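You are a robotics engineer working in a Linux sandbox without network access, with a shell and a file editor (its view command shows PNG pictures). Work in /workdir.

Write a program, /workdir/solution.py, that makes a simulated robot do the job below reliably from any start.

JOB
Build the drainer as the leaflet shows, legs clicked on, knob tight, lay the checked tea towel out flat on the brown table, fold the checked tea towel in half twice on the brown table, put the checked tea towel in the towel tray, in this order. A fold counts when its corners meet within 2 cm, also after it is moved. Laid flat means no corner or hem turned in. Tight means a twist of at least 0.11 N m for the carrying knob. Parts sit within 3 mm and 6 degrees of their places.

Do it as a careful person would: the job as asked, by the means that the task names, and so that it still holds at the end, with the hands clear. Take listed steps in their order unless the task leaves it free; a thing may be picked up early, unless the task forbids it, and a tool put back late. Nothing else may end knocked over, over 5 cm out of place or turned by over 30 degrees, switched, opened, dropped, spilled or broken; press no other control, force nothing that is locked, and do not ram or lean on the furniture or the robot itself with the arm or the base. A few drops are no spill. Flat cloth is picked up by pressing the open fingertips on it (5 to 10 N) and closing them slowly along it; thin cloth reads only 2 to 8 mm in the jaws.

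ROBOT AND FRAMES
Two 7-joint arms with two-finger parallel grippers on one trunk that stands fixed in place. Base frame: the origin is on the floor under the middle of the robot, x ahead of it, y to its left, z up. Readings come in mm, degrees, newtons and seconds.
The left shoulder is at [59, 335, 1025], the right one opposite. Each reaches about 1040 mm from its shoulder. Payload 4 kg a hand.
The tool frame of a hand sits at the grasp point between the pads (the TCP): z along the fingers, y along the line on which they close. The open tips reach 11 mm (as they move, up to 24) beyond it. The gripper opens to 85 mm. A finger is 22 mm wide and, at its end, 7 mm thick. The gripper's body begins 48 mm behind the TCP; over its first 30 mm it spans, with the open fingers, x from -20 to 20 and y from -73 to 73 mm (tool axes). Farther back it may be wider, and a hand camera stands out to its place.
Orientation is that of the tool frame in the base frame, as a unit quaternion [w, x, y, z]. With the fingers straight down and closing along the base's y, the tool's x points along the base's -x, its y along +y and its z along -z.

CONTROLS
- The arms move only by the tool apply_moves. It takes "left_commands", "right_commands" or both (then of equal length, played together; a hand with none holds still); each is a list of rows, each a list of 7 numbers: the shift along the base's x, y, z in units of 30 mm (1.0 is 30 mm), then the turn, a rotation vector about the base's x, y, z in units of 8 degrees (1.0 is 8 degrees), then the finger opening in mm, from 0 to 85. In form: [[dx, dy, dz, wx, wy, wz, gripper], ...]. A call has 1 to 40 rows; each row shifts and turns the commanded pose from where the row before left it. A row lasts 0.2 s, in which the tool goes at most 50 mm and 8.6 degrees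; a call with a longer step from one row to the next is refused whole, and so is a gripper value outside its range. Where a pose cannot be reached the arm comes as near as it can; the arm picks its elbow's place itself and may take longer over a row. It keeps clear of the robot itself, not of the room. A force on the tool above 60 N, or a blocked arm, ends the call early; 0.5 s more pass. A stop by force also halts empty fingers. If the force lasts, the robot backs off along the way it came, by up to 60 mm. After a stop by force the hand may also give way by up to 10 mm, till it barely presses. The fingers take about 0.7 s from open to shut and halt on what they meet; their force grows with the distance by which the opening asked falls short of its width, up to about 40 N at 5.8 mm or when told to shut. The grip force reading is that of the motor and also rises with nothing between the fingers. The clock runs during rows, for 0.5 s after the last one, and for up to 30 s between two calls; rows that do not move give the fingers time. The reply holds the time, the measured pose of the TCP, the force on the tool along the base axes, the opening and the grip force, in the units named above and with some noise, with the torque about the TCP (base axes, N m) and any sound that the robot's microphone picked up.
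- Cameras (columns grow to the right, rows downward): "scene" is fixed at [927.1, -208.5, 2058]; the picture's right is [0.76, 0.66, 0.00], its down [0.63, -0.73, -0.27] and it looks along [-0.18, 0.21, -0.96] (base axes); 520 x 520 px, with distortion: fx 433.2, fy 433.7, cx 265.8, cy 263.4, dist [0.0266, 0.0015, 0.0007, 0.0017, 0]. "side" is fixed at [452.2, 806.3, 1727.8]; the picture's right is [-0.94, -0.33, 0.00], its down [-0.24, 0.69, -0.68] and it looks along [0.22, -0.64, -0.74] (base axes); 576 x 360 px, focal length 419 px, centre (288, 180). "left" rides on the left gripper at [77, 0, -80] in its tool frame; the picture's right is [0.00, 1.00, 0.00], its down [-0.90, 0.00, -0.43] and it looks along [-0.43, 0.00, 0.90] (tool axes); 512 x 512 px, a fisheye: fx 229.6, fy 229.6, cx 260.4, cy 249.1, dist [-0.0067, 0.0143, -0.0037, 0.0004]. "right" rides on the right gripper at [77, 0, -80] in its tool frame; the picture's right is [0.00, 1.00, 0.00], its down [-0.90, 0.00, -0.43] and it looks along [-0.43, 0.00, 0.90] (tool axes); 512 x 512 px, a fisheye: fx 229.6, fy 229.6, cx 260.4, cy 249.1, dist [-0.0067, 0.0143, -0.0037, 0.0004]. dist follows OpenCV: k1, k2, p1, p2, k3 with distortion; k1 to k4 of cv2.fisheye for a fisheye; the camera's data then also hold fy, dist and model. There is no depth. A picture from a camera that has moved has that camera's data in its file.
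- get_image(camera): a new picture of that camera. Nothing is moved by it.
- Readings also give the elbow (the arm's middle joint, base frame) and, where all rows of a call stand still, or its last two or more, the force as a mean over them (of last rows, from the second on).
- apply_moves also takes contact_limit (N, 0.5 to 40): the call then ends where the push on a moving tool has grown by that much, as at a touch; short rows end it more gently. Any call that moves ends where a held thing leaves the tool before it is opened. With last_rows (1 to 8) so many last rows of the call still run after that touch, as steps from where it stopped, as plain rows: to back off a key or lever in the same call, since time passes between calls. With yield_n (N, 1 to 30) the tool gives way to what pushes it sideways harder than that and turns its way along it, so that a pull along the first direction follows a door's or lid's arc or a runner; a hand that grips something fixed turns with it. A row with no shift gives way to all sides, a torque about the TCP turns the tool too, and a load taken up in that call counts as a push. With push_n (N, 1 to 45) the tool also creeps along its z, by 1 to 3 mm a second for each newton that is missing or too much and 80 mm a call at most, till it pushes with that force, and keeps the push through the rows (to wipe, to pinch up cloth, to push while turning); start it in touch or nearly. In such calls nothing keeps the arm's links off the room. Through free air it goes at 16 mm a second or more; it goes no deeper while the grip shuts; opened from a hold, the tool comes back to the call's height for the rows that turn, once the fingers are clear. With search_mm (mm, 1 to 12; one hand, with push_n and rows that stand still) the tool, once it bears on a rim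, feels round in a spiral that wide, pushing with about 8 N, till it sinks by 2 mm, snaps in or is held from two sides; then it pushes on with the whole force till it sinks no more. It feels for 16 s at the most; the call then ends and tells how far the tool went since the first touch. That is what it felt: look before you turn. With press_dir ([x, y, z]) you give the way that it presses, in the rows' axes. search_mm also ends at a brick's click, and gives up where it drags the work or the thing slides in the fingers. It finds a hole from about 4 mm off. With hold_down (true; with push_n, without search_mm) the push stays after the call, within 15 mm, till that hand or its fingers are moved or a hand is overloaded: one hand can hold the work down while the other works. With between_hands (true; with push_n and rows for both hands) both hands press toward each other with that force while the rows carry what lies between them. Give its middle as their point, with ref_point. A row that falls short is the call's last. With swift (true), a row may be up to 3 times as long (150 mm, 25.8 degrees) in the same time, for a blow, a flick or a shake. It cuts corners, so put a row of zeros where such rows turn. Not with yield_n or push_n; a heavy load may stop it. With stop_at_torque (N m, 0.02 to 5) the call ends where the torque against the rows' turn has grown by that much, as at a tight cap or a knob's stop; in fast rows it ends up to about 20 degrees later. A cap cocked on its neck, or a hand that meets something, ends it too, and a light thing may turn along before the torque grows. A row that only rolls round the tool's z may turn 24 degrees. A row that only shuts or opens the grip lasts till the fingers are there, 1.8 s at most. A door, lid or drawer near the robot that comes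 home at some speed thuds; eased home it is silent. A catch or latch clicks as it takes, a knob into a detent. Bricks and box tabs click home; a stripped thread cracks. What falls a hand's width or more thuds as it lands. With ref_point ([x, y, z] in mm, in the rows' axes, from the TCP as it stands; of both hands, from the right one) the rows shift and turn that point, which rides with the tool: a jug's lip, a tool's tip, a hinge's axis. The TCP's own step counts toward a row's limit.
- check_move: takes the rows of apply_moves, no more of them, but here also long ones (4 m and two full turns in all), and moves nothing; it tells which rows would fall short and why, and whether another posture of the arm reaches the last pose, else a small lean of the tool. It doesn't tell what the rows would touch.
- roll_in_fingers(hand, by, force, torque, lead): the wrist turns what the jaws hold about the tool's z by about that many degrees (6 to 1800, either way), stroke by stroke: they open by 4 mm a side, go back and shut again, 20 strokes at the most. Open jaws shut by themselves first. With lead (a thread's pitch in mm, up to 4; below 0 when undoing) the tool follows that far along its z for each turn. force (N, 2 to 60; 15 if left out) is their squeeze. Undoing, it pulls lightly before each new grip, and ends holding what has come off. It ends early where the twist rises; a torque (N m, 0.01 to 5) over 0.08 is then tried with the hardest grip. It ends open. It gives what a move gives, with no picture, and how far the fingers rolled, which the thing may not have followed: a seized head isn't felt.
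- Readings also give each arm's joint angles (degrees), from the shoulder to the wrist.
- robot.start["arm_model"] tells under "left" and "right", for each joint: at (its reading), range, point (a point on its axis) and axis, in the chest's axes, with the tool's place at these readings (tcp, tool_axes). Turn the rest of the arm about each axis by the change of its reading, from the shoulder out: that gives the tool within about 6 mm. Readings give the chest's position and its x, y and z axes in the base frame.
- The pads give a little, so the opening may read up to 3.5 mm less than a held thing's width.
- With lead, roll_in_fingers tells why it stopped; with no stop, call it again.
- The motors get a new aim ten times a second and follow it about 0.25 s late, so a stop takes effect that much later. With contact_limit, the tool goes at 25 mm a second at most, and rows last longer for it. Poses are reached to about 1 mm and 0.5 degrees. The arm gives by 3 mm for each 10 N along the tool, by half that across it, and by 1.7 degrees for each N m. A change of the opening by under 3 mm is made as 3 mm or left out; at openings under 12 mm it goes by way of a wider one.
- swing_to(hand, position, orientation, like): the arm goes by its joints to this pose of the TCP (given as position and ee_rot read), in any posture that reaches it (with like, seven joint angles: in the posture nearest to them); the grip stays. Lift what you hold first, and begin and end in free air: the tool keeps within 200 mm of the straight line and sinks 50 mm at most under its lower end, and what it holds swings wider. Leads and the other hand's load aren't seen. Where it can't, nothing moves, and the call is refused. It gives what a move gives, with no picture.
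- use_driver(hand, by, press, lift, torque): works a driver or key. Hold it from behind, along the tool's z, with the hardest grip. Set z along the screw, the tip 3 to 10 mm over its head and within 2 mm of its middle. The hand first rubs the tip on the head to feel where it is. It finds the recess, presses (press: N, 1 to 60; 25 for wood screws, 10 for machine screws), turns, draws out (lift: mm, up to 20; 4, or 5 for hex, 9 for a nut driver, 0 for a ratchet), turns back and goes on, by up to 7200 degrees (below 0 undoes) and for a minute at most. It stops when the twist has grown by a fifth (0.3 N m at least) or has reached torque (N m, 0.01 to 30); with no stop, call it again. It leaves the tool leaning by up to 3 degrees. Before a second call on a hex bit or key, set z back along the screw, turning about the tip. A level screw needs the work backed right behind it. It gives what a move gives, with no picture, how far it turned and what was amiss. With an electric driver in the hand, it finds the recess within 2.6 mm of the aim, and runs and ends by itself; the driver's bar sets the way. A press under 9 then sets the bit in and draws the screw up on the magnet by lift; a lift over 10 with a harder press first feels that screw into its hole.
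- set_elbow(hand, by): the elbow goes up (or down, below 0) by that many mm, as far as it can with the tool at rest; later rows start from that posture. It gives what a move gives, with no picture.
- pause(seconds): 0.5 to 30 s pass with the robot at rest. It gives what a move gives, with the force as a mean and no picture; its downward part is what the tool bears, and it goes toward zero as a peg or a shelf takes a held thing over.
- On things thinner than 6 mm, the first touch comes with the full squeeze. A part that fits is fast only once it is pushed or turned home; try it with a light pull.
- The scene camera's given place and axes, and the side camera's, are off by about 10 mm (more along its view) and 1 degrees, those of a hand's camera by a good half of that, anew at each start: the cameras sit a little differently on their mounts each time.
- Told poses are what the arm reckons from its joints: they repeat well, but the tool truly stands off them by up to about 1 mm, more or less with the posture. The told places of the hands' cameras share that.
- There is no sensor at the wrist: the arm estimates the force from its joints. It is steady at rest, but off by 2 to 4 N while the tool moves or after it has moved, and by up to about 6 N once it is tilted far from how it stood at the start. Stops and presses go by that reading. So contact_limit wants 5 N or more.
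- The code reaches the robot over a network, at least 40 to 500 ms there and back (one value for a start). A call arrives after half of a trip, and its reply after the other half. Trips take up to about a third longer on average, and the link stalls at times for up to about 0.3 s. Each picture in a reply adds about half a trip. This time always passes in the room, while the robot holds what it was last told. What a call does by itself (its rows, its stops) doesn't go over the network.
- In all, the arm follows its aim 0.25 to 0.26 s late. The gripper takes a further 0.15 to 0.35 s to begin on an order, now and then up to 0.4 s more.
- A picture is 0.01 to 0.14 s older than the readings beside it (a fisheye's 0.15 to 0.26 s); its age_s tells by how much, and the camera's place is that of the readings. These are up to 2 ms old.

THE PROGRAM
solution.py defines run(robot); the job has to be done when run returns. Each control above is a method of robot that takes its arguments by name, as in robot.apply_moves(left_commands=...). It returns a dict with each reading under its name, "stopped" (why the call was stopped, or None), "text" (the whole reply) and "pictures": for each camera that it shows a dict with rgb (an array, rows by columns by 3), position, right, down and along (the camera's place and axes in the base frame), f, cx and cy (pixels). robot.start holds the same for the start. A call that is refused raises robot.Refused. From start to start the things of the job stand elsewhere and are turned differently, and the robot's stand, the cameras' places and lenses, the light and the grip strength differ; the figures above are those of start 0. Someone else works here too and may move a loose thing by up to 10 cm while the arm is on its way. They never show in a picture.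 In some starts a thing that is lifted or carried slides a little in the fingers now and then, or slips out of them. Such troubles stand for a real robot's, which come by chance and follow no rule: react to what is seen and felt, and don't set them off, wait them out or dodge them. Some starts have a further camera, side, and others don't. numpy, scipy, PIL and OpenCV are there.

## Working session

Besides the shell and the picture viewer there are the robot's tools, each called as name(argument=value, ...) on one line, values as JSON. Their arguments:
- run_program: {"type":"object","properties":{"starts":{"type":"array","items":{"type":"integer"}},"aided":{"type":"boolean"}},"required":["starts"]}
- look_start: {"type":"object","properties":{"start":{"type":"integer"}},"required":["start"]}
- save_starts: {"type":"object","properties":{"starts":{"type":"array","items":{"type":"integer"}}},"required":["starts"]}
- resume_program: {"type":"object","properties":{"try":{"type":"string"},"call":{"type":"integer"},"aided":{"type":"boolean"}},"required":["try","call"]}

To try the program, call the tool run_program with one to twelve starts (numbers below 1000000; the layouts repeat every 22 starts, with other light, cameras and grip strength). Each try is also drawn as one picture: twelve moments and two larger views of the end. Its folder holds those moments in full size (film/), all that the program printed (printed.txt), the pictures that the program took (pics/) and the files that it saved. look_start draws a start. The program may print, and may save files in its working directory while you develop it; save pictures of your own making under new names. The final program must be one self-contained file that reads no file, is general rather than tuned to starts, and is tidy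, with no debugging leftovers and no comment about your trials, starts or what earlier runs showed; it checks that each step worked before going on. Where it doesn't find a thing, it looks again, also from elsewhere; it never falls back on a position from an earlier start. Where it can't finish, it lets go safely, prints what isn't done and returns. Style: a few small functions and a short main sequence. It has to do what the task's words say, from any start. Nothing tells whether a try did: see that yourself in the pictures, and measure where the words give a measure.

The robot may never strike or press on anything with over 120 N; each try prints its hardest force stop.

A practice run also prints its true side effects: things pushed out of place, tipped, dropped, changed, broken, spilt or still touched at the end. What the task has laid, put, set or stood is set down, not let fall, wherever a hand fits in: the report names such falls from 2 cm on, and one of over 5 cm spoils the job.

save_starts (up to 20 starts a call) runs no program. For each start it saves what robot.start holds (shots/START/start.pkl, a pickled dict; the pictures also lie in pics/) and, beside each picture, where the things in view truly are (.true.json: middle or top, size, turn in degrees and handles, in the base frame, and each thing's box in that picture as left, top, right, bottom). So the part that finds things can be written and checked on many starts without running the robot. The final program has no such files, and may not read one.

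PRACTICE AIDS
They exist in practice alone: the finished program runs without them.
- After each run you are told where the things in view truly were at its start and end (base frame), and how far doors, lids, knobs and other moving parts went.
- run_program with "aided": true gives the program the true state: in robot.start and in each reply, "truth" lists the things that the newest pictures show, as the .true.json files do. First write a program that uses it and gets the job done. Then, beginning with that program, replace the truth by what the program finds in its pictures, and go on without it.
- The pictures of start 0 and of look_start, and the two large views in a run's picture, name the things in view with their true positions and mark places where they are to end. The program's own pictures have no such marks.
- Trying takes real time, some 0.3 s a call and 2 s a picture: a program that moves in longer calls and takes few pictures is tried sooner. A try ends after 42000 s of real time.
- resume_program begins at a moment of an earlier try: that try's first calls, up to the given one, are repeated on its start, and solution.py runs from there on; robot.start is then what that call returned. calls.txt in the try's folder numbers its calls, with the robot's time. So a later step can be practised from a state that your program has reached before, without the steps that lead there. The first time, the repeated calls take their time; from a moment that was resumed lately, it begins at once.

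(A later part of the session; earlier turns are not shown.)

```bash
cd /workdir && cat -n src/e_parts.py | sed -n 290,545p; cat src/z_main.py
```

```text
   290	    """End with a part in the upright left hand; gives the grasp, the part's former place and the obstacles round it."""
   291	    place = np.zeros(6)
   292	    for _ in range(6):
   293	        before, (place, obstacles) = place, find_part(arms, part, drainer)
   294	        pose = best_grasp(standing_grasps(part, place, yaw), obstacles, TABLE)[1]
   295	        arms.move({"left": [raised(pose, OVER_CUPS + 20), raised(pose, TABLE + part.height + 30)]}, opening_for(part))
   296	        pic = arms.picture("left")
   297	        now = fit(pic, part, place, [0, 1], (4, 2))[0]
   298	        still_there = np.linalg.norm(now - place) < 5 and contrast(pic, part, now[:3]) > 0.4 * part.contrast
   299	        if not ((still_there or np.linalg.norm(before - place) < 2) and arms.move({"left": pose}, step=15)):
   300	            rise(arms, OVER_KNOB)
   301	        elif not grasp(arms, part):
   302	            raise Lost
   303	        elif pose[4:].any():
   304	            set_aside(arms, part, pose, place, obstacles)
   305	        else:
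   306	            return pose, place, obstacles
   307	    raise Lost
   308	
   309	
   310	def recover(arms, part, drainer):
   311	    """Stand a stray part of this kind on the table, which may take laying it ready first; False if none is found."""
   312	    for attempt in range(6):
   313	        found = find_stray(arms, part, drainer)
   314	        if found is None:
   315	            return attempt > 0
   316	        place, obstacles = found
   317	        grasps = (lying_grasps if place[4:].any() else standing_grasps)(part, place)
   318	        held, pose = best_grasp(grasps, obstacles, drainer.ground(axis_of(part, place).mean(0)))
   319	        arms.lift_elbow("left")
   320	        hover(arms, np.r_[pose[:4], 0, 0], OVER_KNOB + 30, opening_for(held))
   321	        taken = lower(arms, shifted(pose, z=9), 65) < 4 and grasp(arms, held, 6)
   322	        rise(arms, arms.aim["left"][2] + part.grip * place[4:].any() if taken else OVER_KNOB)
   323	        if taken:
   324	            set_aside(arms, held, pose, place, obstacles)
   325	        hover(arms, np.r_[arms.aim["left"][:4], 0, 0], OVER_KNOB + 30)
   326	        if taken and can_stand(pose, place):
   327	            break
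   328	    return True
   329	
   330	
   331	# ---------------------------------------------------------------- the drainer
   332	
   333	def sink_in(arms, goal, depth, force):
   334	    """Lower the held part into a fit that is `depth` deep, feeling for the way in; True if it got there."""
   335	    def short():
   336	        return arms.aim["left"][2] - goal[2] > max(1.5, depth / 3.5) and not arms.heard("snap")
   337	
   338	    lower(arms, goal, depth + 12)
   339	    if short():
   340	        arms.fingers(["left"], [0] * 4, push_n=8, press_dir=DOWN)
   341	    if short():
   342	        arms.fingers(["left"], [0] * 10, push_n=force, search_mm=4, press_dir=DOWN)
   343	    return not short()
   344	
   345	
   346	def grip_at(part, drainer, seat):
   347	    """The pose that holds a part on its seat, the camera towards the drainer's middle."""
   348	    heading = bearing(-np.array(seat[:2])) if any(seat[:2]) else -45
   349	    return np.r_[drainer.spot(seat) + [0, 0, part.grip], drainer.place[3] + heading + 180, 0, 0]
   350	
   351	
   352	def safest_way(start, end, obstacles):
   353	    """Three spots on the way between two poses that keep a part in from the table's edge and off the open cups."""
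   354	    cups, shares = obstacles[obstacles[:, 2] == CUP.radius, :2], [0.2, 0.5, 0.8]
   355	
   356	    def risk(xs):
   357	        corners = np.c_[[start[0], *xs, end[0]], start[1] + np.r_[0, shares, 1] * (end[1] - start[1])]
   358	        line = np.concatenate([np.linspace(a, b, 12) for a, b in zip(corners, corners[1:])])
   359	        apart = np.linalg.norm(line[:, None] - cups, axis=2).min(1, initial=200)
   360	        danger = 0.1 + np.exp((500 - line[:, 0]) / 40) + np.exp(-(apart / 28) ** 2)
   361	        return danger[1:] @ np.linalg.norm(np.diff(line, axis=0), axis=1)
   362	
   363	    xs = min(product(range(570, 691, 20), repeat=3), key=risk)
   364	    return [np.r_[x, (start + share * (end - start))[1:]] for x, share in zip(xs, shares)]
   365	
   366	
   367	def carry_over(arms, part, drainer, seat, obstacles):
   368	    """Take the held part over its seat, a cup round the knob, and see that the drainer is still there."""
   369	    way = [raised(grip_at(part, drainer, seat), part.grip + OVER_CUPS + 12)]
   370	    if part is CUP:
   371	        turns = np.linspace(-90, wrap(bearing(seat[:2]) + 90) - 90, 5)
   372	        way = [np.r_[drainer.spot((*out * unit(turn), 0))[:2], way[0][2:]] for out, turn in zip((100, 62, 62, 62), turns)] + way
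   373	    start = raised(arms.aim["left"], way[0][2])
   374	    arms.move({"left": [in_reach("left", pose) for pose in safest_way(start, way[0], obstacles) + way]})
   375	    now, share = fit(arms.picture("left"), drainer.slab, drainer.place, [0, 1, 3], (6, 3, 2))
   376	    if share < 0.25 or np.linalg.norm(now - drainer.place) > 2:
   377	        rise(arms, OVER_KNOB + part.grip)
   378	        drainer.find(arms, OVER_KNOB + part.grip)
   379	
   380	
   381	def take_seated(arms, part, drainer, seat):
   382	    """Whether a part is on its seat already, by sight and by touch; if so the fingers are shut on it."""
   383	    if contrast(arms.picture("left"), part, drainer.spot(seat)) < 0.8 * part.contrast:
   384	        return False
   385	    hover(arms, grip_at(part, drainer, seat), OVER_KNOB + 30, opening_for(part) - 6)
   386	    if lower(arms, shifted(grip_at(part, drainer, seat), z=10), 60) < -5 and clasp(arms, part):
   387	        return True
   388	    raise Lost
   389	
   390	
   391	def put_on(arms, part, drainer, seat, depth, force=8):
   392	    """Fetch a part and bring it down on its seat, unless it has fallen there; ends holding it."""
   393	    lost, searches = False, 0
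   394	    for _ in range(10):
   395	        arms.lift_elbow("left")
   396	        drainer.find(arms)
   397	        try:
   398	            if take_seated(arms, part, drainer, seat):
   399	                return
   400	        except Lost:
   401	            lost = True
   402	            release(arms, opening_for(part) - 6, OVER_KNOB + 30)
   403	        try:
   404	            searches += lost and not recover(arms, part, drainer)
   405	            taken, lost, searches = pick_up(arms, part, drainer, grip_at(part, drainer, seat)[3]), False, 0
   406	            carry_over(arms, part, drainer, seat, taken[2])
   407	            if sink_in(arms, grip_at(part, drainer, seat), depth, force):
   408	                arms.carried = None
   409	                return
   410	            rise(arms, OVER_KNOB + part.grip)
   411	            set_aside(arms, part, *taken)
   412	        except Lost:
   413	            lost = True
   414	            release(arms, opening_for(part), OVER_KNOB + 30)
   415	        if searches == 2:
   416	            raise Missing(f"a {part.name} is not to be found")
   417	    raise Unfinished(f"a {part.name} cannot be taken up" if lost else f"a {part.name} does not go into its place")
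   418	
   419	
   420	def height_at(arms, spot):
   421	    """How far the top of what stands there is above a spot, by touch."""
   422	    arms.fingers(["left"], [0])
   423	    return lower(arms, np.r_[spot, arms.aim["left"][3], 0, 0], 14)
   424	
   425	
   426	def click_leg_on(arms, drainer, peg):
   427	    put_on(arms, LEG, drainer, peg, 12, 45)
   428	    if not arms.heard("snap"):
   429	        arms.fingers(["left"], [0] * 10, push_n=45)
   430	    clicked, top = arms.heard("snap"), np.r_[arms.aim["left"][:2], TABLE + peg[2] + LEG.height]
   431	    release(arms, opening_for(LEG), OVER_CUPS)
   432	    if not clicked:
   433	        height_at(arms, top)
   434	        arms.fingers(["left"], [0] * 12, push_n=45)
   435	        clicked = arms.heard("snap")
   436	        rise(arms, OVER_CUPS)
   437	        if not clicked and abs(height_at(arms, top)) > 1.5:
   438	            raise Unfinished("a leg does not click on")
   439	        rise(arms, OVER_CUPS)
   440	    drainer.mounted.append((LEG, peg))
   441	
   442	
   443	def boss_grasp(plate, lean, heading=0.0):
   444	    """The grasp of the plate's boss that has this lean and heading when the plate lies level."""
   445	    pose = np.r_[lean / 16 * unit(heading), 0.6 + 11 * unit(lean)[1], heading + 180, lean * unit(heading)]
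   446	    return carrying(pose, np.zeros(6), plate * [1, 1, 1, 0, 1, 1])
   447	
   448	
   449	def recover_plate(arms, drainer, home):
   450	    """If the plate has come to rest on or against the legs, lay it back on the table at `home`."""
   451	    x, (low, high) = drainer.place[0], sorted([drainer.place[1], home[1]])
   452	    pics = [look(arms, "left", np.array([x + ahead, (low + high) / 2]), OVER_KNOB + 50, 0.0) for ahead in (40, 150)]
   453	    plate = tilted_plate(pics, [x - 60, low - 90, TABLE + 6, -45, -45, -45], [870, high + 90, TABLE + 90, 45, 45, 45])
   454	    if plate is None or (plate[2] < TABLE + 22 and np.hypot(*plate[4:]) < 3):
   455	        return
   456	    for heading in (0, 30, -30, 60, -60, 90, -90, 135, -135):
   457	        for lean in (12, 20, 30, 42):
   458	            pose = boss_grasp(plate, lean, heading)
   459	            goals = [carrying(pose, plate, home + [0, 0, 0, turn, 0, 0]) for turn in (0, 90, -90, 180)]
   460	            for goal in filter(comfortable, goals if comfortable(pose) else []):
   461	                hover(arms, pose, OVER_KNOB + 30, 44)
   462	                lower(arms, shifted(pose, z=9), 30)
   463	                if not grasp(arms, BOSS):
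   464	                    raise Lost
   465	                arms.move({"left": in_reach("left", raised(goal, arms.aim["left"][2]))})
   466	                lower(arms, goal, 20)
   467	                return release(arms, 38)
   468	
   469	
   470	def try_plate(arms, plate, seat):
   471	    """Take the plate by its boss and set it on the legs' pins; if it does not go on, put it back."""
   472	    plate = np.r_[plate[:3], seat[3] + wrap(plate[3] - seat[3], 90), 0, 0]
   473	    pose = boss_grasp(plate, 18)
   474	    arms.move({"left": [raised(pose, OVER_CUPS + 20), shifted(pose, z=60)]}, 42)
   475	    now, share = fit(arms.picture("left"), PLATE, plate, [0, 1, 3], (4, 2))
   476	    if not (share > 0.3 and np.linalg.norm(now - plate) < 4 and arms.move({"left": pose}, step=15) and grasp(arms, BOSS)):
   477	        return False
   478	    over = shifted(seat, z=45)
   479	    arms.move({"left": carrying(pose, plate, over)})
   480	    for twist in (0, 0.6, -0.6):
   481	        held, share = fit(arms.picture("left"), PLATE, over, [0, 1, 2, 3], (12, 6, 3, 2))
   482	        before = arms.aim["left"].copy()
   483	        if share > 0.25 and sink_in(arms, carrying(before, held, seat + [0, 0, 0, twist, 0, 0]), 10, 10):
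   484	            return True
   485	        arms.move({"left": [raised(arms.aim["left"], before[2]), before]})
   486	    lower(arms, pose, 12)
   487	    return False
   488	
   489	
   490	def put_plate_on(arms, drainer):
   491	    home = locate(arms, "left", PLATE, heading=0.0)
   492	    for attempt in range(6):
   493	        try:
   494	            if attempt:
   495	                recover_plate(arms, drainer, home)
   496	            drainer.find(arms, OVER_KNOB)
   497	            seat = raised(drainer.place, SEATED_PLATE.top)
   498	            seated = try_plate(arms, locate(arms, "left", PLATE, home, heading=0.0), seat)
   499	        except Lost:
   500	            seated = False
   501	        release(arms, 38)
   502	        if seated:
   503	            drainer.slab, drainer.place, drainer.floor = SEATED_PLATE, seat, seat[2]
   504	            return drainer.mounted.append((BOSS, (0, 0, 72)))
   505	    raise Unfinished("the plate does not go on the legs")
   506	
   507	
   508	def screw_knob_on(arms, drainer):
   509	    put_on(arms, KNOB, drainer, (0, 0, 100), 3)
   510	    top = np.r_[arms.aim["left"][:2], TABLE + 92 + KNOB.height]
   511	    arms.fingers(["left"], [0] * 3, push_n=5)
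   512	    for _ in range(6):
   513	        arms.take_afresh(arms.robot.roll_in_fingers(hand="left", by=1440, force=20, torque=0.18, lead=1.25))
   514	        arms.opening["left"] = arms.width("left")
   515	        if "torque" in (arms.reply["stopped"] or ""):
   516	            break
   517	    else:
   518	        raise Unfinished("the knob does not get tight")
   519	    rise(arms, OVER_KNOB + 10)
   520	    if abs(height_at(arms, top)) > 2.5:
   521	        raise Unfinished("the knob is not screwed down")
   522	    rise(arms, OVER_KNOB + 10)
   523	    drainer.mounted.append((KNOB, (0, 0, 92)))
   524	
   525	
   526	def lay_in(arms, part, drainer, seat, depth):
   527	    put_on(arms, part, drainer, seat, depth)
   528	    release(arms, opening_for(part) - 6)
   529	    drainer.mounted.append((part, seat))
   530	
   531	
   532	def build_drainer(arms):
   533	    """Legs, plate, ring, knob and cups, in the leaflet's order; gives the drainer's place."""
   534	    drainer = Drainer(calibrate(arms, "left", BASE))
   535	    for peg in PEGS:
   536	        click_leg_on(arms, drainer, peg)
   537	    put_plate_on(arms, drainer)
   538	    lay_in(arms, RING, drainer, (0, 0, 78), 14)
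   539	    screw_knob_on(arms, drainer)
   540	    for hole in HOLES:
   541	        lay_in(arms, CUP, drainer, hole, 70)
   542	    return drainer.place


# ---------------------------------------------------------------- the job

def clear_hands(arms):
    """Set down what a hand still holds, open both and take them out of the way."""
    arms.carried = None
    for hand in HANDS:
        if arms.opening[hand] == 0 and arms.width(hand) > 0.25:
            pose = arms.aim[hand]
            arms.move({hand: np.r_[max(pose[0], 560), pose[1], TABLE + 10, pose[3:]]}, contact_limit=7)
            arms.fingers([hand], [min(85, arms.width(hand) + 16)])
        arms.move({hand: overhead(arms, hand)})
        park(arms, hand)


def run(robot):
    arms = Arms(robot)
    to_do = ["build the drainer", "lay the towel flat, fold it twice and put it in the tray"]
    try:
        for hand in HANDS:
            arms.swing(hand, park_pose(hand), WRIST_DOWN)
        drainer = build_drainer(arms)
        to_do.pop(0)
        finish_towel(arms, drainer)
        to_do.pop(0)
    except (Unfinished, robot.Refused) as trouble:
        print(f"Stopped, as {trouble}. Not done: {'; '.join(to_do)}.")
    clear_hands(arms)
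```

```bash
cd /workdir && cat -n src/f_cloth.py
```

```text
     1	
     2	
     3	# ---------------------------------------------------------------- seeing the towel
     4	# A cover marks the spots of the table's plan that the towel lies on.
     5	
     6	TOWEL = np.array([512.0, 369.0])
     7	PACKET = np.array([251.0, 184.0])
     8	BITE = 17.0   # how far the fingertips reach in from a hem that is held by its faces
     9	LAY_AWAY = [(-45, 410, 10), (-45, 300, 10), (0, 210, 10), (220, 70, 15), (345, 20, 24), (378, 8, 24)]   # for carry_between
    10	LAY_NEAR = [(400, 430, 55), (380, 380, 52), (360, 340, 48), (100, 90, 25), (5, 14, 20)]
    11	DRAG_NEAR = [(400, 430, 55), (380, 380, 52), (300, 340, 42), (100, 130, 25), (5, 35, 15), (-65, 10, 0)]
    12	PLAN = grid((440, -600), (1100, 600), TABLE, 2)
    13	SPOTS = PLAN[..., :2]
    14	TABLE_EDGE = Slab("table's edge", "wood", lambda eye: pieces(np.linspace((0, 150, 0), (0, -150, 0), 21)), *[None] * 4)
    15	Layout = namedtuple("Layout", "edge lane free tray drainer")
    16	
    17	
    18	def lay_of_the_land(arms, drainer):
    19	    """The table's near edge, the middle of the lane between tray and drainer, where a hand has room, and those two."""
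    20	    park(arms, "left")
    21	    tray = calibrate(arms, "right", TRAY)
    22	    right = placed(tray, [(x, TRAY.size[1] / 2, 0) for x in np.array([-0.5, 0.5]) * TRAY.size[0]])[:, 1].max()
    23	    left = placed(drainer, np.array(PEGS) * 82 / 68)[:, 1].min()
    24	    lane = min((left + right) / 2, right + 300)
    25	    for y in (0, -60, 60):
    26	        arms.move({"right": view_pose("right", lane + y)})
    27	        edge, share = fit(arms.picture("right"), TABLE_EDGE, [500, lane + y, TABLE, 0, 0, 0], [0], (14, 5, 2))
    28	        if share > 0.4:
    29	            free = beside(drainer, PLAN, 68) & (np.abs(outside(tray, PLAN)) > 30)
    30	            return Layout(edge[0], lane, free & (SPOTS[..., 0] > edge[0] + 12) & (SPOTS[..., 0] < 895), tray, drainer)
    31	    raise Unfinished("the table's edge is not to be found")
    32	
    33	
    34	def outside(tray, points):
    35	    """How far points lie outside the tray's rim."""
    36	    return (np.abs((points - tray[:3]) @ stance(tray))[..., :2] - np.divide(TRAY.size, 2)).max(-1)
    37	
    38	
    39	def view_pose(hand, y, x=555.0):
    40	    return pose_of(hand, (x, y), TABLE + 256, 0, (10, 0))
    41	
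    42	
    43	def overhead(arms, hand):
    44	    return in_reach(hand, raised(arms.aim[hand], OVER_KNOB + 10))
    45	
    46	
    47	def park_pose(hand):
    48	    return view_pose(hand, 400 * SIDE[hand], 520)
    49	
    50	
    51	def ready_pose(hand):
    52	    return end_grip(hand, (530, 0, 0), 130, 0, 260, 50)
    53	
    54	
    55	def park(arms, hand):
    56	    """Take a hand out of the way, its wrist bent down."""
    57	    if arms.reply[hand + "_joint angles"][5] < -20:
    58	        arms.move({hand: [raised(arms.aim[hand], TABLE + 220), ready_pose(hand)]}, 85)
    59	        arms.lift_elbow(hand)
    60	        arms.swing(hand, park_pose(hand), WRIST_DOWN)
    61	    arms.move({hand: [overhead(arms, hand), park_pose(hand)]}, 85)
    62	
    63	
    64	def cover_seen(arms, hands, y, height):
    65	    """The towel's cover as the first hand sees it left of `y`, and the last one right of it."""
    66	    pics = [arms.picture(hand) for hand in hands]
    67	    red, white = (np.where(SPOTS[..., 1] > y, *(sample(p, p[tint], PLAN + [0, 0, height]) for p in (pics[0], pics[-1]))) > least
    68	                  for tint, least in (("red", 0.3), ("white", 0.45)))
    69	    body = cv2.morphologyEx(cv2.morphologyEx(np.uint8(red), cv2.MORPH_OPEN, disc(1)), cv2.MORPH_CLOSE, disc(7))
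    70	    body = cv2.morphologyEx(body | white & cv2.dilate(body, disc(4)), cv2.MORPH_CLOSE, disc(3))
    71	    labels = ndimage.label(ndimage.binary_fill_holes(body))[0]
    72	    return labels == 1 + np.bincount(labels.ravel(), minlength=2)[1:].argmax()
    73	
    74	
    75	def survey(arms, views, height=2):
    76	    """The towel's cover; `views` gives the y from which each hand looks."""
    77	    for x in (555, 680, 500):
    78	        arms.move({h: [overhead(arms, h), view_pose(h, y, x)] for h, y in views.items()}, 85)
    79	        cover = cover_seen(arms, views, np.mean(list(views.values())), height)
    80	        if cover.sum() > 1500:
    81	            return cover
    82	    raise Unfinished("the towel is not to be found")
    83	
    84	
    85	def survey_lane(arms, layout):
    86	    return survey(arms, {hand: layout.lane + 150 * SIDE[hand] for hand in HANDS})
    87	
    88	
    89	def heading_of(cover):
    90	    """The bearing across the cover's longer side."""
    91	    _, sides, angle = cv2.minAreaRect(SPOTS[cover].astype(np.float32))
    92	    return wrap(angle + 90 * (sides[0] > sides[1]), 180)
    93	
    94	
    95	def corners_of(cover, heading):
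    96	    """Far left, near left, near right and far right, as seen along `heading`."""
    97	    points = SPOTS[cover]
    98	    return np.array([points[np.argmax(points @ unit(heading + turn))] for turn in (45, 135, -135, -45)])
    99	
   100	
   101	def share_of(cover, size):
   102	    return 4 * cover.sum() / np.prod(size)
   103	
   104	
   105	def bluntness(cover):
   106	    """The largest share of a disc round a corner that the towel covers: about 0.3 if no corner is turned in."""
   107	    return max(cover[np.linalg.norm(SPOTS - corner, axis=-1) < 28].mean() for corner in corners_of(cover, heading_of(cover)))
   108	
   109	
   110	def is_rectangle(cover, size, slack):
   111	    """Whether the cover is a full rectangle with sharp corners and sides within `slack` of this size."""
   112	    corners = corners_of(cover, heading_of(cover))
   113	    excess = np.linalg.norm(corners - np.roll(corners, 1, axis=0), axis=1) - np.tile(size, 2)
   114	    full = share_of(cover, size) > 1 - slack / size[1]
   115	    return np.abs(excess).max() < slack and full and bluntness(cover) < 0.35 + slack / 600
   116	
   117	
   118	# ---------------------------------------------------------------- handling cloth
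   119	
   120	def on_table(hand, xy, heading, lean=0.0):
   121	    """The pose, leaning no more than it has to, in which the shut fingertips touch the table."""
   122	    towards = heading + 180 * (unit(heading) @ (xy - SHOULDER[hand][:2]) < 0)
   123	    pose = pose_of(hand, xy, TABLE, heading, lean * unit(towards), towards)
   124	    return shifted(pose, z=11 * np.sin(np.radians(np.linalg.norm(pose[4:]))))
   125	
   126	
   127	def touch_down(arms, poses, opening):
   128	    poses = {hand: shifted(pose, z=3 - tip_loss(opening)) for hand, pose in poses.items()}
   129	    arms.move({h: [raised(arms.aim[h], TABLE + 60), shifted(p, z=70), shifted(p, z=22)] for h, p in poses.items()}, opening)
   130	    arms.move(poses, step=5, contact_limit=8)
   131	
   132	
   133	def lift(arms, hands, height=70):
   134	    arms.move({hand: [shifted(arms.aim[hand], z=15), shifted(arms.aim[hand], z=height)] for hand in hands}, step=30)
   135	
   136	
   137	def let_go(arms, hands, opening):
   138	    arms.fingers(hands, [opening])
   139	    lift(arms, hands)
   140	
   141	
   142	def gripping(arms):
   143	    return [hand for hand in HANDS if arms.opening[hand] == 0 and arms.width(hand) > 0.25]
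   144	
   145	
   146	def tighten(arms):
   147	    """Fingers that have halted on the cloth with little force are told anew to shut."""
   148	    for _ in range(2):
   149	        slack = [hand for hand in gripping(arms) if arms.reply[hand + "_finger_force"] < 20]
   150	        if slack:
   151	            arms.fingers(slack, [3.2, 0])
   152	
   153	
   154	def gather(arms, poses, opening, force):
   155	    """Press the open fingertips on the cloth, shut them slowly along it and lift a little."""
   156	    touch_down(arms, poses, opening)
   157	    closing = np.linspace(opening, 0, 4 + int(opening / 12))
   158	    arms.fingers(poses, [opening] * 2 + [*closing, 0], push_n=force, press_dir=DOWN)
   159	    arms.move({hand: shifted(arms.aim[hand], z=20) for hand in poses}, step=10)
   160	    tighten(arms)
   161	
   162	
   163	def pinch(arms, poses, middle, opening):
   164	    """Take hold of one layer; a hand that misses or takes a wad tries again, wider and nearer the middle."""
   165	    for wider, thickest in ((0, 3.8), (8, 4.6), (16, 30)):
   166	        gather(arms, {h: shifted(p, *(wider * unit(bearing(middle - p[:2])))) for h, p in poses.items()}, opening + wider, 8)
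   167	        poses = {hand: pose for hand, pose in poses.items() if not 0.25 < arms.width(hand) < thickest}
   168	        if not poses:
   169	            return True
   170	        arms.move({hand: shifted(arms.aim[hand], z=-15) for hand in poses})
   171	        let_go(arms, poses, opening + wider + 8)
   172	    return False
   173	
   174	
   175	def press_and_slide(arms, paths, opening):
   176	    """Move the cloth, with all its layers, under the fingertips; the paths have one pose per row."""
   177	    touch_down(arms, {hand: path[0] for hand, path in paths.items()}, opening)
   178	    arms.play({hand: [(arms.aim[hand] + pose - path[0], opening) for pose in [path[0]] * 2 + [*path, path[-1]]]
   179	               for hand, path in paths.items()}, push_n=10, press_dir=DOWN)
   180	    lift(arms, paths)
   181	
   182	
   183	def string_out(arms, layout):
   184	    """Put the towel back in the lane with whichever hand still has it."""
   185	    holding = gripping(arms)
   186	    if len(holding) == 2:
   187	        arms.fingers(["left"], [40])
   188	    for hand in holding[-1:]:
   189	        park(arms, HANDS[hand == "left"])
   190	        start = arms.aim[hand][0] - layout.edge, (arms.aim[hand][1] - layout.lane) * SIDE[hand], 400, 15
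   191	        way = [start, (start[0], -40, 400, 15), (290, -60, 400, 40), (250, 170, 15, 12)]
   192	        arms.move({hand: [pose_of(hand, (layout.edge + x, layout.lane + y * SIDE[hand]), TABLE + z, 0, (lean, 0))
   193	                          for x, y, z, lean in way]}, step=30)
   194	        let_go(arms, [hand], 40)
   195	
   196	
   197	def carry_between(arms, layout, headings, way, width):
   198	    """Take the towel, `width` between the hands, along rows of x from the table's edge, height and lean."""
   199	    paths = {h: [pose_of(h, (layout.edge + x, layout.lane + SIDE[h] * width / 2), TABLE + z, headings[h], (lean, 0))
   200	                 for x, z, lean in way] for h in HANDS}
   201	    arms.move(paths, step=30)
   202	    tighten(arms)
   203	    return len(gripping(arms)) == 2
   204	
   205	
   206	def apart(arms):
   207	    return np.linalg.norm(arms.aim["left"][:2] - arms.aim["right"][:2])
   208	
   209	
   210	def spread(arms, width, **options):
   211	    arms.move({hand: shifted(arms.aim[hand], y=SIDE[hand] * (width - apart(arms)) / 2) for hand in HANDS}, **options)
   212	    return apart(arms)
   213	
   214	
   215	def stretch(arms, least):
   216	    """Draw the hands apart until the cloth is taut, which a second pull confirms; gives the width to hold it at."""
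   217	    spread(arms, max(least, apart(arms) + 12), step=12)
   218	    width = spread(arms, TOWEL[0], step=5, contact_limit=5)
   219	    while width < TOWEL[0] - 100 and spread(arms, TOWEL[0], step=5, contact_limit=5) > width + 12:
   220	        width = apart(arms)
   221	    return width - 6
   222	
   223	
   224	# ---------------------------------------------------------------- laying the towel out
   225	
   226	def best_spot(hand, cover, layout, merit, heading, margin=11):
   227	    """The spot of most merit where both fingertips, closing across `heading`, are well on the cloth."""
   228	    depth, across = 2 * ndimage.distance_transform_edt(cover), 10 * unit(heading + 90)
   229	    fits = np.minimum(*(ndimage.shift(depth, s * across, order=1) for s in (1, -1))) >= margin
   230	    fits &= layout.free & (np.linalg.norm(SPOTS - SHOULDER[hand][:2], axis=-1) < 890)
   231	    if not fits.any():
   232	        raise Unfinished("the towel lies where it cannot be pinched")
   233	    return SPOTS[fits][np.argmax(merit[fits])]
   234	
   235	
   236	def facing(hand, xy, wanted):
   237	    """The heading nearest to the wanted one in which the hand reaches a spot without leaning far."""
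   238	    outward = bearing(xy - SHOULDER[hand][:2])
   239	    return next((h for h in np.linspace(wanted, outward, 10) if -20 < on_table(hand, xy, h)[4:] @ unit(h) < 35), outward)
   240	
   241	
   242	def take_hold(arms, layout, cover, poses, opening):
   243	    """Pinch with both hands; where they would be in each other's way, one pinches first and leans aside."""
   244	    middle, distance = SPOTS[cover].mean(0), np.linalg.norm(poses["left"][:2] - poses["right"][:2])
   245	    if distance > 220:
   246	        return pinch(arms, poses, middle, opening)
   247	    first, second = HANDS if beside(layout.drainer, shifted(poses["left"], y=150), 50) else HANDS[::-1]
   248	    park(arms, second)
   249	    if not pinch(arms, {first: poses[first]}, middle, 32):
   250	        return False
   251	    arms.move({first: np.r_[shifted(arms.aim[first], y=SIDE[first] * max(10, 135 - distance))[:5], -35 * SIDE[first]]})
   252	    return pinch(arms, {second: poses[second]}, middle, opening)
   253	
   254	
   255	def open_heap(arms, layout, cover):
   256	    """Take a heap by its left tip and by the hem at its middle, untwist what is between and lay it down."""
   257	    heading = heading_of(cover)
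   258	    along, depth = SPOTS @ unit(heading + 90), SPOTS @ unit(heading)
   259	    middle = (along[cover].min() + along[cover].max()) / 2
   260	    tip = best_spot("left", cover, layout, along - depth, heading - 15, 7)
   261	    hem = best_spot("right", cover, layout, -depth - 3 * np.abs(along - middle), heading, 8)
   262	    poses = {"left": on_table("left", tip, heading - 15, 20), "right": on_table("right", hem, heading + 45, 12)}
   263	    return take_hold(arms, layout, cover, poses, 36) and draw_over_table(arms, layout, {"left": 0, "right": 135}, LAY_NEAR, 320)
   264	
   265	
   266	def lay_by_hem(arms, layout, cover, ahead, side):
   267	    """Take the two corners that are far (side 1) or near (side -1) as seen along `ahead`, and lay the towel down."""
   268	    poses, headings = {}, {}
   269	    for hand in HANDS:
   270	        merit = SPOTS @ (SIDE[hand] * unit(ahead + 90) + side * unit(ahead))
   271	        heading = facing(hand, best_spot(hand, cover, layout, merit, ahead), ahead)
   272	        poses[hand] = on_table(hand, best_spot(hand, cover, layout, merit, heading), heading, 12)
   273	        headings[hand] = heading - ahead
   274	    course = LAY_AWAY if side > 0 else DRAG_NEAR if share_of(cover, TOWEL) > 0.85 else LAY_NEAR
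   275	    return take_hold(arms, layout, cover, poses, 32) and draw_over_table(arms, layout, headings, course, apart(arms))
   276	
   277	
   278	def draw_over_table(arms, layout, headings, course, span):
   279	    """Hang the towel up taut and lay it down, the held hem leading: away over the table's edge, or towards the robot."""
   280	    away = course is LAY_AWAY
   281	    arms.move({hand: shifted(arms.aim[hand], y=SIDE[hand] * 30 * (apart(arms) < 170), z=60) for hand in HANDS})
   282	    if not carry_between(arms, layout, headings, [(140, 410, 20) if away else (260, 410, 35)], np.clip(span - 25, 185, 300)):
   283	        return False
   284	    width = stretch(arms, span - 30)
   285	    hang, *way = course
   286	    if len(gripping(arms)) < 2 or not carry_between(arms, layout, headings, [hang], width):
   287	        return False
   288	    arms.fingers(HANDS, [0] * 2)
   289	    if not carry_between(arms, layout, headings, way, width):
   290	        return False
   291	    if away:
   292	        arms.fingers(HANDS, [0] * 2, push_n=7, press_dir=DOWN)
   293	        arms.play({h: [(shifted(arms.aim[h], y=SIDE[h] * 20 * share), 44 * share) for share in (0.2, 0.4, 0.6, 0.8, 1, 1)]
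   294	                   for h in HANDS}, push_n=7, press_dir=DOWN)
   295	    let_go(arms, HANDS, 44 if away else 30)
   296	    return True
   297	
   298	
   299	def fetch(arms, layout, cover):
   300	    """Pinch, with the nearer hand, a towel that has come to lie outside the lane."""
   301	    middle = SPOTS[cover].mean(0)
   302	    hand = HANDS[int(middle[1] < layout.lane)]
   303	    heading = bearing(middle - SHOULDER[hand][:2])
   304	    spot = best_spot(hand, cover, layout, -np.linalg.norm(SPOTS - middle, axis=-1), heading)
   305	    park(arms, HANDS[hand == "left"])
   306	    pinch(arms, {hand: shifted(on_table(hand, spot, heading), z=5)}, middle, 40)
   307	
   308	
   309	def lies_crosswise(cover):
   310	    """Whether the towel's longer side clearly runs away from the robot."""
   311	    deep, wide = (np.ptp(SPOTS[cover] @ unit(wrap(heading_of(cover), 90) + turn)) for turn in (0, 90))
   312	    return deep > min(1.25 * wide, max(wide, TOWEL[1] + 20))
   313	
   314	
   315	def lay_flat(arms, layout, untouched):
   316	    """Lay the towel by its near and its far hem in turn, or by a side hem to turn it, until it is flat; gives its cover."""
   317	    side = -1
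   318	    for attempt in range(18):
   319	        cover = survey_lane(arms, layout)
   320	        heading, stray = heading_of(cover), np.mean(layout.free[cover] & (outside(layout.tray, PLAN[cover]) > 0)) < 0.55
   321	        if is_rectangle(cover, TOWEL, min(22, 12 + attempt)) and abs(heading) < 30 and SPOTS[cover][:, 0].min() > layout.edge - 8:
   322	            return cover
   323	        if lies_crosswise(cover):
   324	            side = -1
   325	        elif attempt % 7 == 6:
   326	            side, heading = -1, wrap(heading, 90) + 90 * (-1) ** attempt
   327	        else:
   328	            heading = wrap(heading, 90)
   329	        if untouched and attempt == 0 and abs(heading) < 45 and share_of(cover, TOWEL) < 0.24:
   330	            laid = open_heap(arms, layout, cover)
   331	        else:
   332	            laid = fetch(arms, layout, cover) if stray else lay_by_hem(arms, layout, cover, heading, side)
   333	        if laid:
   334	            side = -side
   335	        else:
   336	            string_out(arms, layout)
   337	    raise Unfinished("the towel does not come to lie flat")
   338	
   339	
   340	# ---------------------------------------------------------------- folding the towel
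   341	
   342	def fold_lengthwise(arms, layout, cover):
   343	    """Lift the flat towel by the ends of its long middle line and draw it back over the table's edge."""
   344	    far_left, near_left, near_right, far_right = corners_of(cover, heading_of(cover))
   345	    ends = {"left": (far_left + near_left) / 2, "right": (far_right + near_right) / 2}
   346	    middle = (ends["left"] + ends["right"]) / 2
   347	    inward = {hand: bearing(middle - end) for hand, end in ends.items()}
   348	    poses = {hand: on_table(hand, ends[hand] + 13 * unit(inward[hand]), inward[hand]) for hand in HANDS}
   349	    way = [(180, 110, 0), (120, 220, 0), (-40, 220, 0), (-40, 90, 0), (20, 45, 0), (190, 20, 0), (205, 10, 0)]
   350	    if pinch(arms, poses, middle, 36) and carry_between(arms, layout, {h: -90 * SIDE[h] for h in HANDS}, way, apart(arms)):
   351	        let_go(arms, HANDS, 16)
   352	    string_out(arms, layout)
   353	
   354	
   355	def turn_strip(arms, layout, cover):
   356	    """Swing the strip a quarter round under the shut fingertips, so that its left end comes near the table's edge."""
   357	    heading = heading_of(cover)
   358	    start, goal = corners_of(cover, heading).mean(0), np.array([layout.edge + TOWEL[0] / 2 + 18, layout.lane - 30])
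   359	
   360	    def pose(hand, out, lean, towards, share):
   361	        middle = start + (goal - start) * [np.sin(share * np.pi / 2), share ** 3]
   362	        pose = pose_of(hand, middle + out * unit((heading - 90) * (1 - share)), TABLE, towards + 90 * share - 45,
   363	                       lean * (0.3 + 0.7 * share) * unit(towards))
   364	        return shifted(pose, z=13 * np.sin(np.radians(np.hypot(*pose[4:]))))
   365	
   366	    press_and_slide(arms, {hand: [pose(hand, *role, share) for share in np.linspace(0, 1, 37)]
   367	                           for hand, *role in (("left", -180, 25, -30), ("right", 165, 42, 20))}, 0.0)
   368	
   369	
   370	def near_hem(cover):
   371	    """The middle of the cover's near end with the bearing across that end, and half its width."""
   372	    left, right = corners_of(cover, wrap(heading_of(cover), 90))[1:3]
   373	    return np.r_[(left + right) / 2, bearing(left - right) - 90], np.linalg.norm(left - right) / 2
   374	
   375	
   376	def jut_out(arms, layout, height):
   377	    """Slide the folded towel until its near end juts squarely over the table's edge; gives that end."""
   378	    park(arms, "left")
   379	    aimed = False
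   380	    for _ in range(6):
   381	        hem, half = near_hem(survey(arms, {"right": layout.lane - 50}, height))
   382	        if aimed and hem[0] < layout.edge - 3:
   383	            break
   384	        aimed = hem[0] > layout.edge + 3 and abs(hem[2]) < 12
   385	        goal, inside = (-26, 62) if aimed else (30, 200)
   386	        goal = np.array([layout.edge + goal, np.clip(hem[1], layout.lane - 55, layout.lane - 5), 0])
   387	        way = np.linspace(hem, goal, min(36, 4 + int(np.abs((hem - goal) * (1, 1, 2)).max() / 7)))
   388	        press_and_slide(arms, {"right": [shifted(on_table("right", h[:2] + inside * unit(h[2]), h[2]), z=height) for h in way]}, 85)
   389	    return hem, half
   390	
   391	
   392	def end_grip(hand, hem, half, ahead, z, pitch):
   393	    """The pose of a hand that comes from the side and behind, with its jaws on the two faces of a hem."""
   394	    tip = placed(np.r_[hem[:2], TABLE, hem[2], 0, 0], [ahead, SIDE[hand] * half, z])
   395	    turn = Rotation.from_euler("ZYZ", [hem[2], pitch, -51 * SIDE[hand]], degrees=True)
   396	    return posed(tip, turn * turn_of([0, 0, 0, 90 * SIDE[hand], 90, 0]), 70 * SIDE[hand])
   397	
   398	
   399	def carry_end(arms, hem, half, way, step=30):
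   400	    """Take the held end along rows of distance ahead of `hem`, height and pitch."""
   401	    arms.move({hand: [end_grip(hand, hem, half, *row) for row in way] for hand in HANDS}, step=step)
   402	    tighten(arms)
   403	
   404	
   405	def take_end(arms, layout, height):
   406	    """Take the folded towel by both near corners, with all its layers, and lift them; gives where, and the hands' half span."""
   407	    for _ in range(3):
   408	        hem, half = jut_out(arms, layout, height)
   409	        hem, half = np.array([layout.edge - 6, hem[1], 0]), half - 26
   410	        way = [(half + 66, 15, 90, 40), (half + 60, -6, -8, 15), (half, 0, -8, 15)]
   411	        for hand in HANDS:
   412	            park(arms, hand)
   413	            arms.swing(hand, ready_pose(hand), WRIST_BACK)
   414	        arms.move({hand: [end_grip(hand, hem, *row) for row in way] for hand in HANDS}, 70)
   415	        arms.play({hand: [(end_grip(hand, hem, half, 0, min(height, 34 - 0.6 * w), 15), w) for w in (60, 50, 40, 25, 10, 0, 0)]
   416	                   for hand in HANDS})
   417	        tighten(arms)
   418	        if len(gripping(arms)) == 2:
   419	            carry_end(arms, hem, half, [(2, 25, 25), (20, 110, 45), (20, 280, 50)])
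   420	            return hem, half
   421	        arms.fingers(HANDS, [70])
   422	        arms.move({hand: [end_grip(hand, hem, *row) for row in way[::-1]] for hand in HANDS})
   423	        park(arms, "right")
   424	    raise Unfinished("the folded towel's end cannot be gripped")
   425	
   426	
   427	def lay_end(arms, hem, half, z):
   428	    """Lay the held end down on `hem` and let go; False if a hand had lost it."""
   429	    carry_end(arms, hem, half, [(BITE, z, 65)], 10)
   430	    held = len(gripping(arms)) == 2
   431	    let_go(arms, HANDS, 26)
   432	    for hand in HANDS:
   433	        park(arms, hand)
   434	    return held
   435	
   436	
   437	def fold_across(arms, layout):
   438	    """Hang the strip up by one end, draw its lower half on to the table and lay the held end back on the other."""
   439	    edge, half = take_end(arms, layout, 4)
   440	    carry_end(arms, edge, half, [(-40, 525, 50), (-40, 400, 50)])
   441	    carry_end(arms, edge, half, [(5, 290, 55), (150, 250, 55), (370, 250, 55), (285, 250, 55), (175, 140, 57)], 25)
   442	    cover = cover_seen(arms, HANDS[::-1], edge[1], 3) & (SPOTS[..., 0] < edge[0] + 130)
   443	    seen = cover.sum() > 500
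   444	    hem = near_hem(cover)[0] if seen else edge + [30, 0, 0]
   445	    for row in ((110, 105, 58), (60, 58, 62)):
   446	        for hand in HANDS:
   447	            arms.lift_elbow(hand)
   448	        carry_end(arms, hem, half, [row], 15)
   449	    return lay_end(arms, hem, half, 15) and seen
   450	
   451	
   452	def fold_twice(arms, layout, cover, slack):
   453	    """Fold the flat towel in half twice; False if a fold does not come out even."""
   454	    fold_lengthwise(arms, layout, cover)
   455	    cover = survey_lane(arms, layout)
   456	    if not is_rectangle(cover, TOWEL / [1, 2], slack):
   457	        return False
   458	    turn_strip(arms, layout, cover)
   459	    return fold_across(arms, layout) and is_rectangle(survey(arms, {"right": layout.lane - 50}, 6), PACKET, slack)
   460	
   461	
   462	# ---------------------------------------------------------------- putting the towel away
   463	
   464	def put_in_tray(arms, layout, slack):
   465	    """Hang the folded towel over the tray's far end and lay it in; False if it does not come to lie there."""
   466	    tray = locate(arms, "right", TRAY, layout.tray, OVER_KNOB + 60, 45.0)
   467	    hem, half = np.r_[placed(tray, [14 - TOWEL[0] / 4, 0, 0])[:2], tray[3]], take_end(arms, layout, 6)[1]
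   468	    carry_end(arms, hem, half, [(120, 310, 25), (228, 300, 15)])
   469	    carry_end(arms, hem, half, [(225, 240, 15), (180, 180, 25), (50, 55, 62)], 20)
   470	    if not lay_end(arms, hem, half, 26):
   471	        return False
   472	    tray = locate(arms, "right", TRAY, tray, OVER_KNOB + 60, 45.0)
   473	    cover = survey(arms, {"right": tray[1]}, 10)
   474	    return outside(tray, PLAN[cover]).max() < 5 and is_rectangle(cover, PACKET, slack)
   475	
   476	
   477	def finish_towel(arms, drainer):
   478	    layout = lay_of_the_land(arms, drainer)
   479	    for attempt in range(4):
   480	        cover = lay_flat(arms, layout, attempt == 0)
   481	        slack = 15 + 2 * attempt
   482	        if fold_twice(arms, layout, cover, slack) and put_in_tray(arms, layout, slack):
   483	            return
   484	    raise Unfinished("the towel does not come to lie evenly folded in the tray")
```

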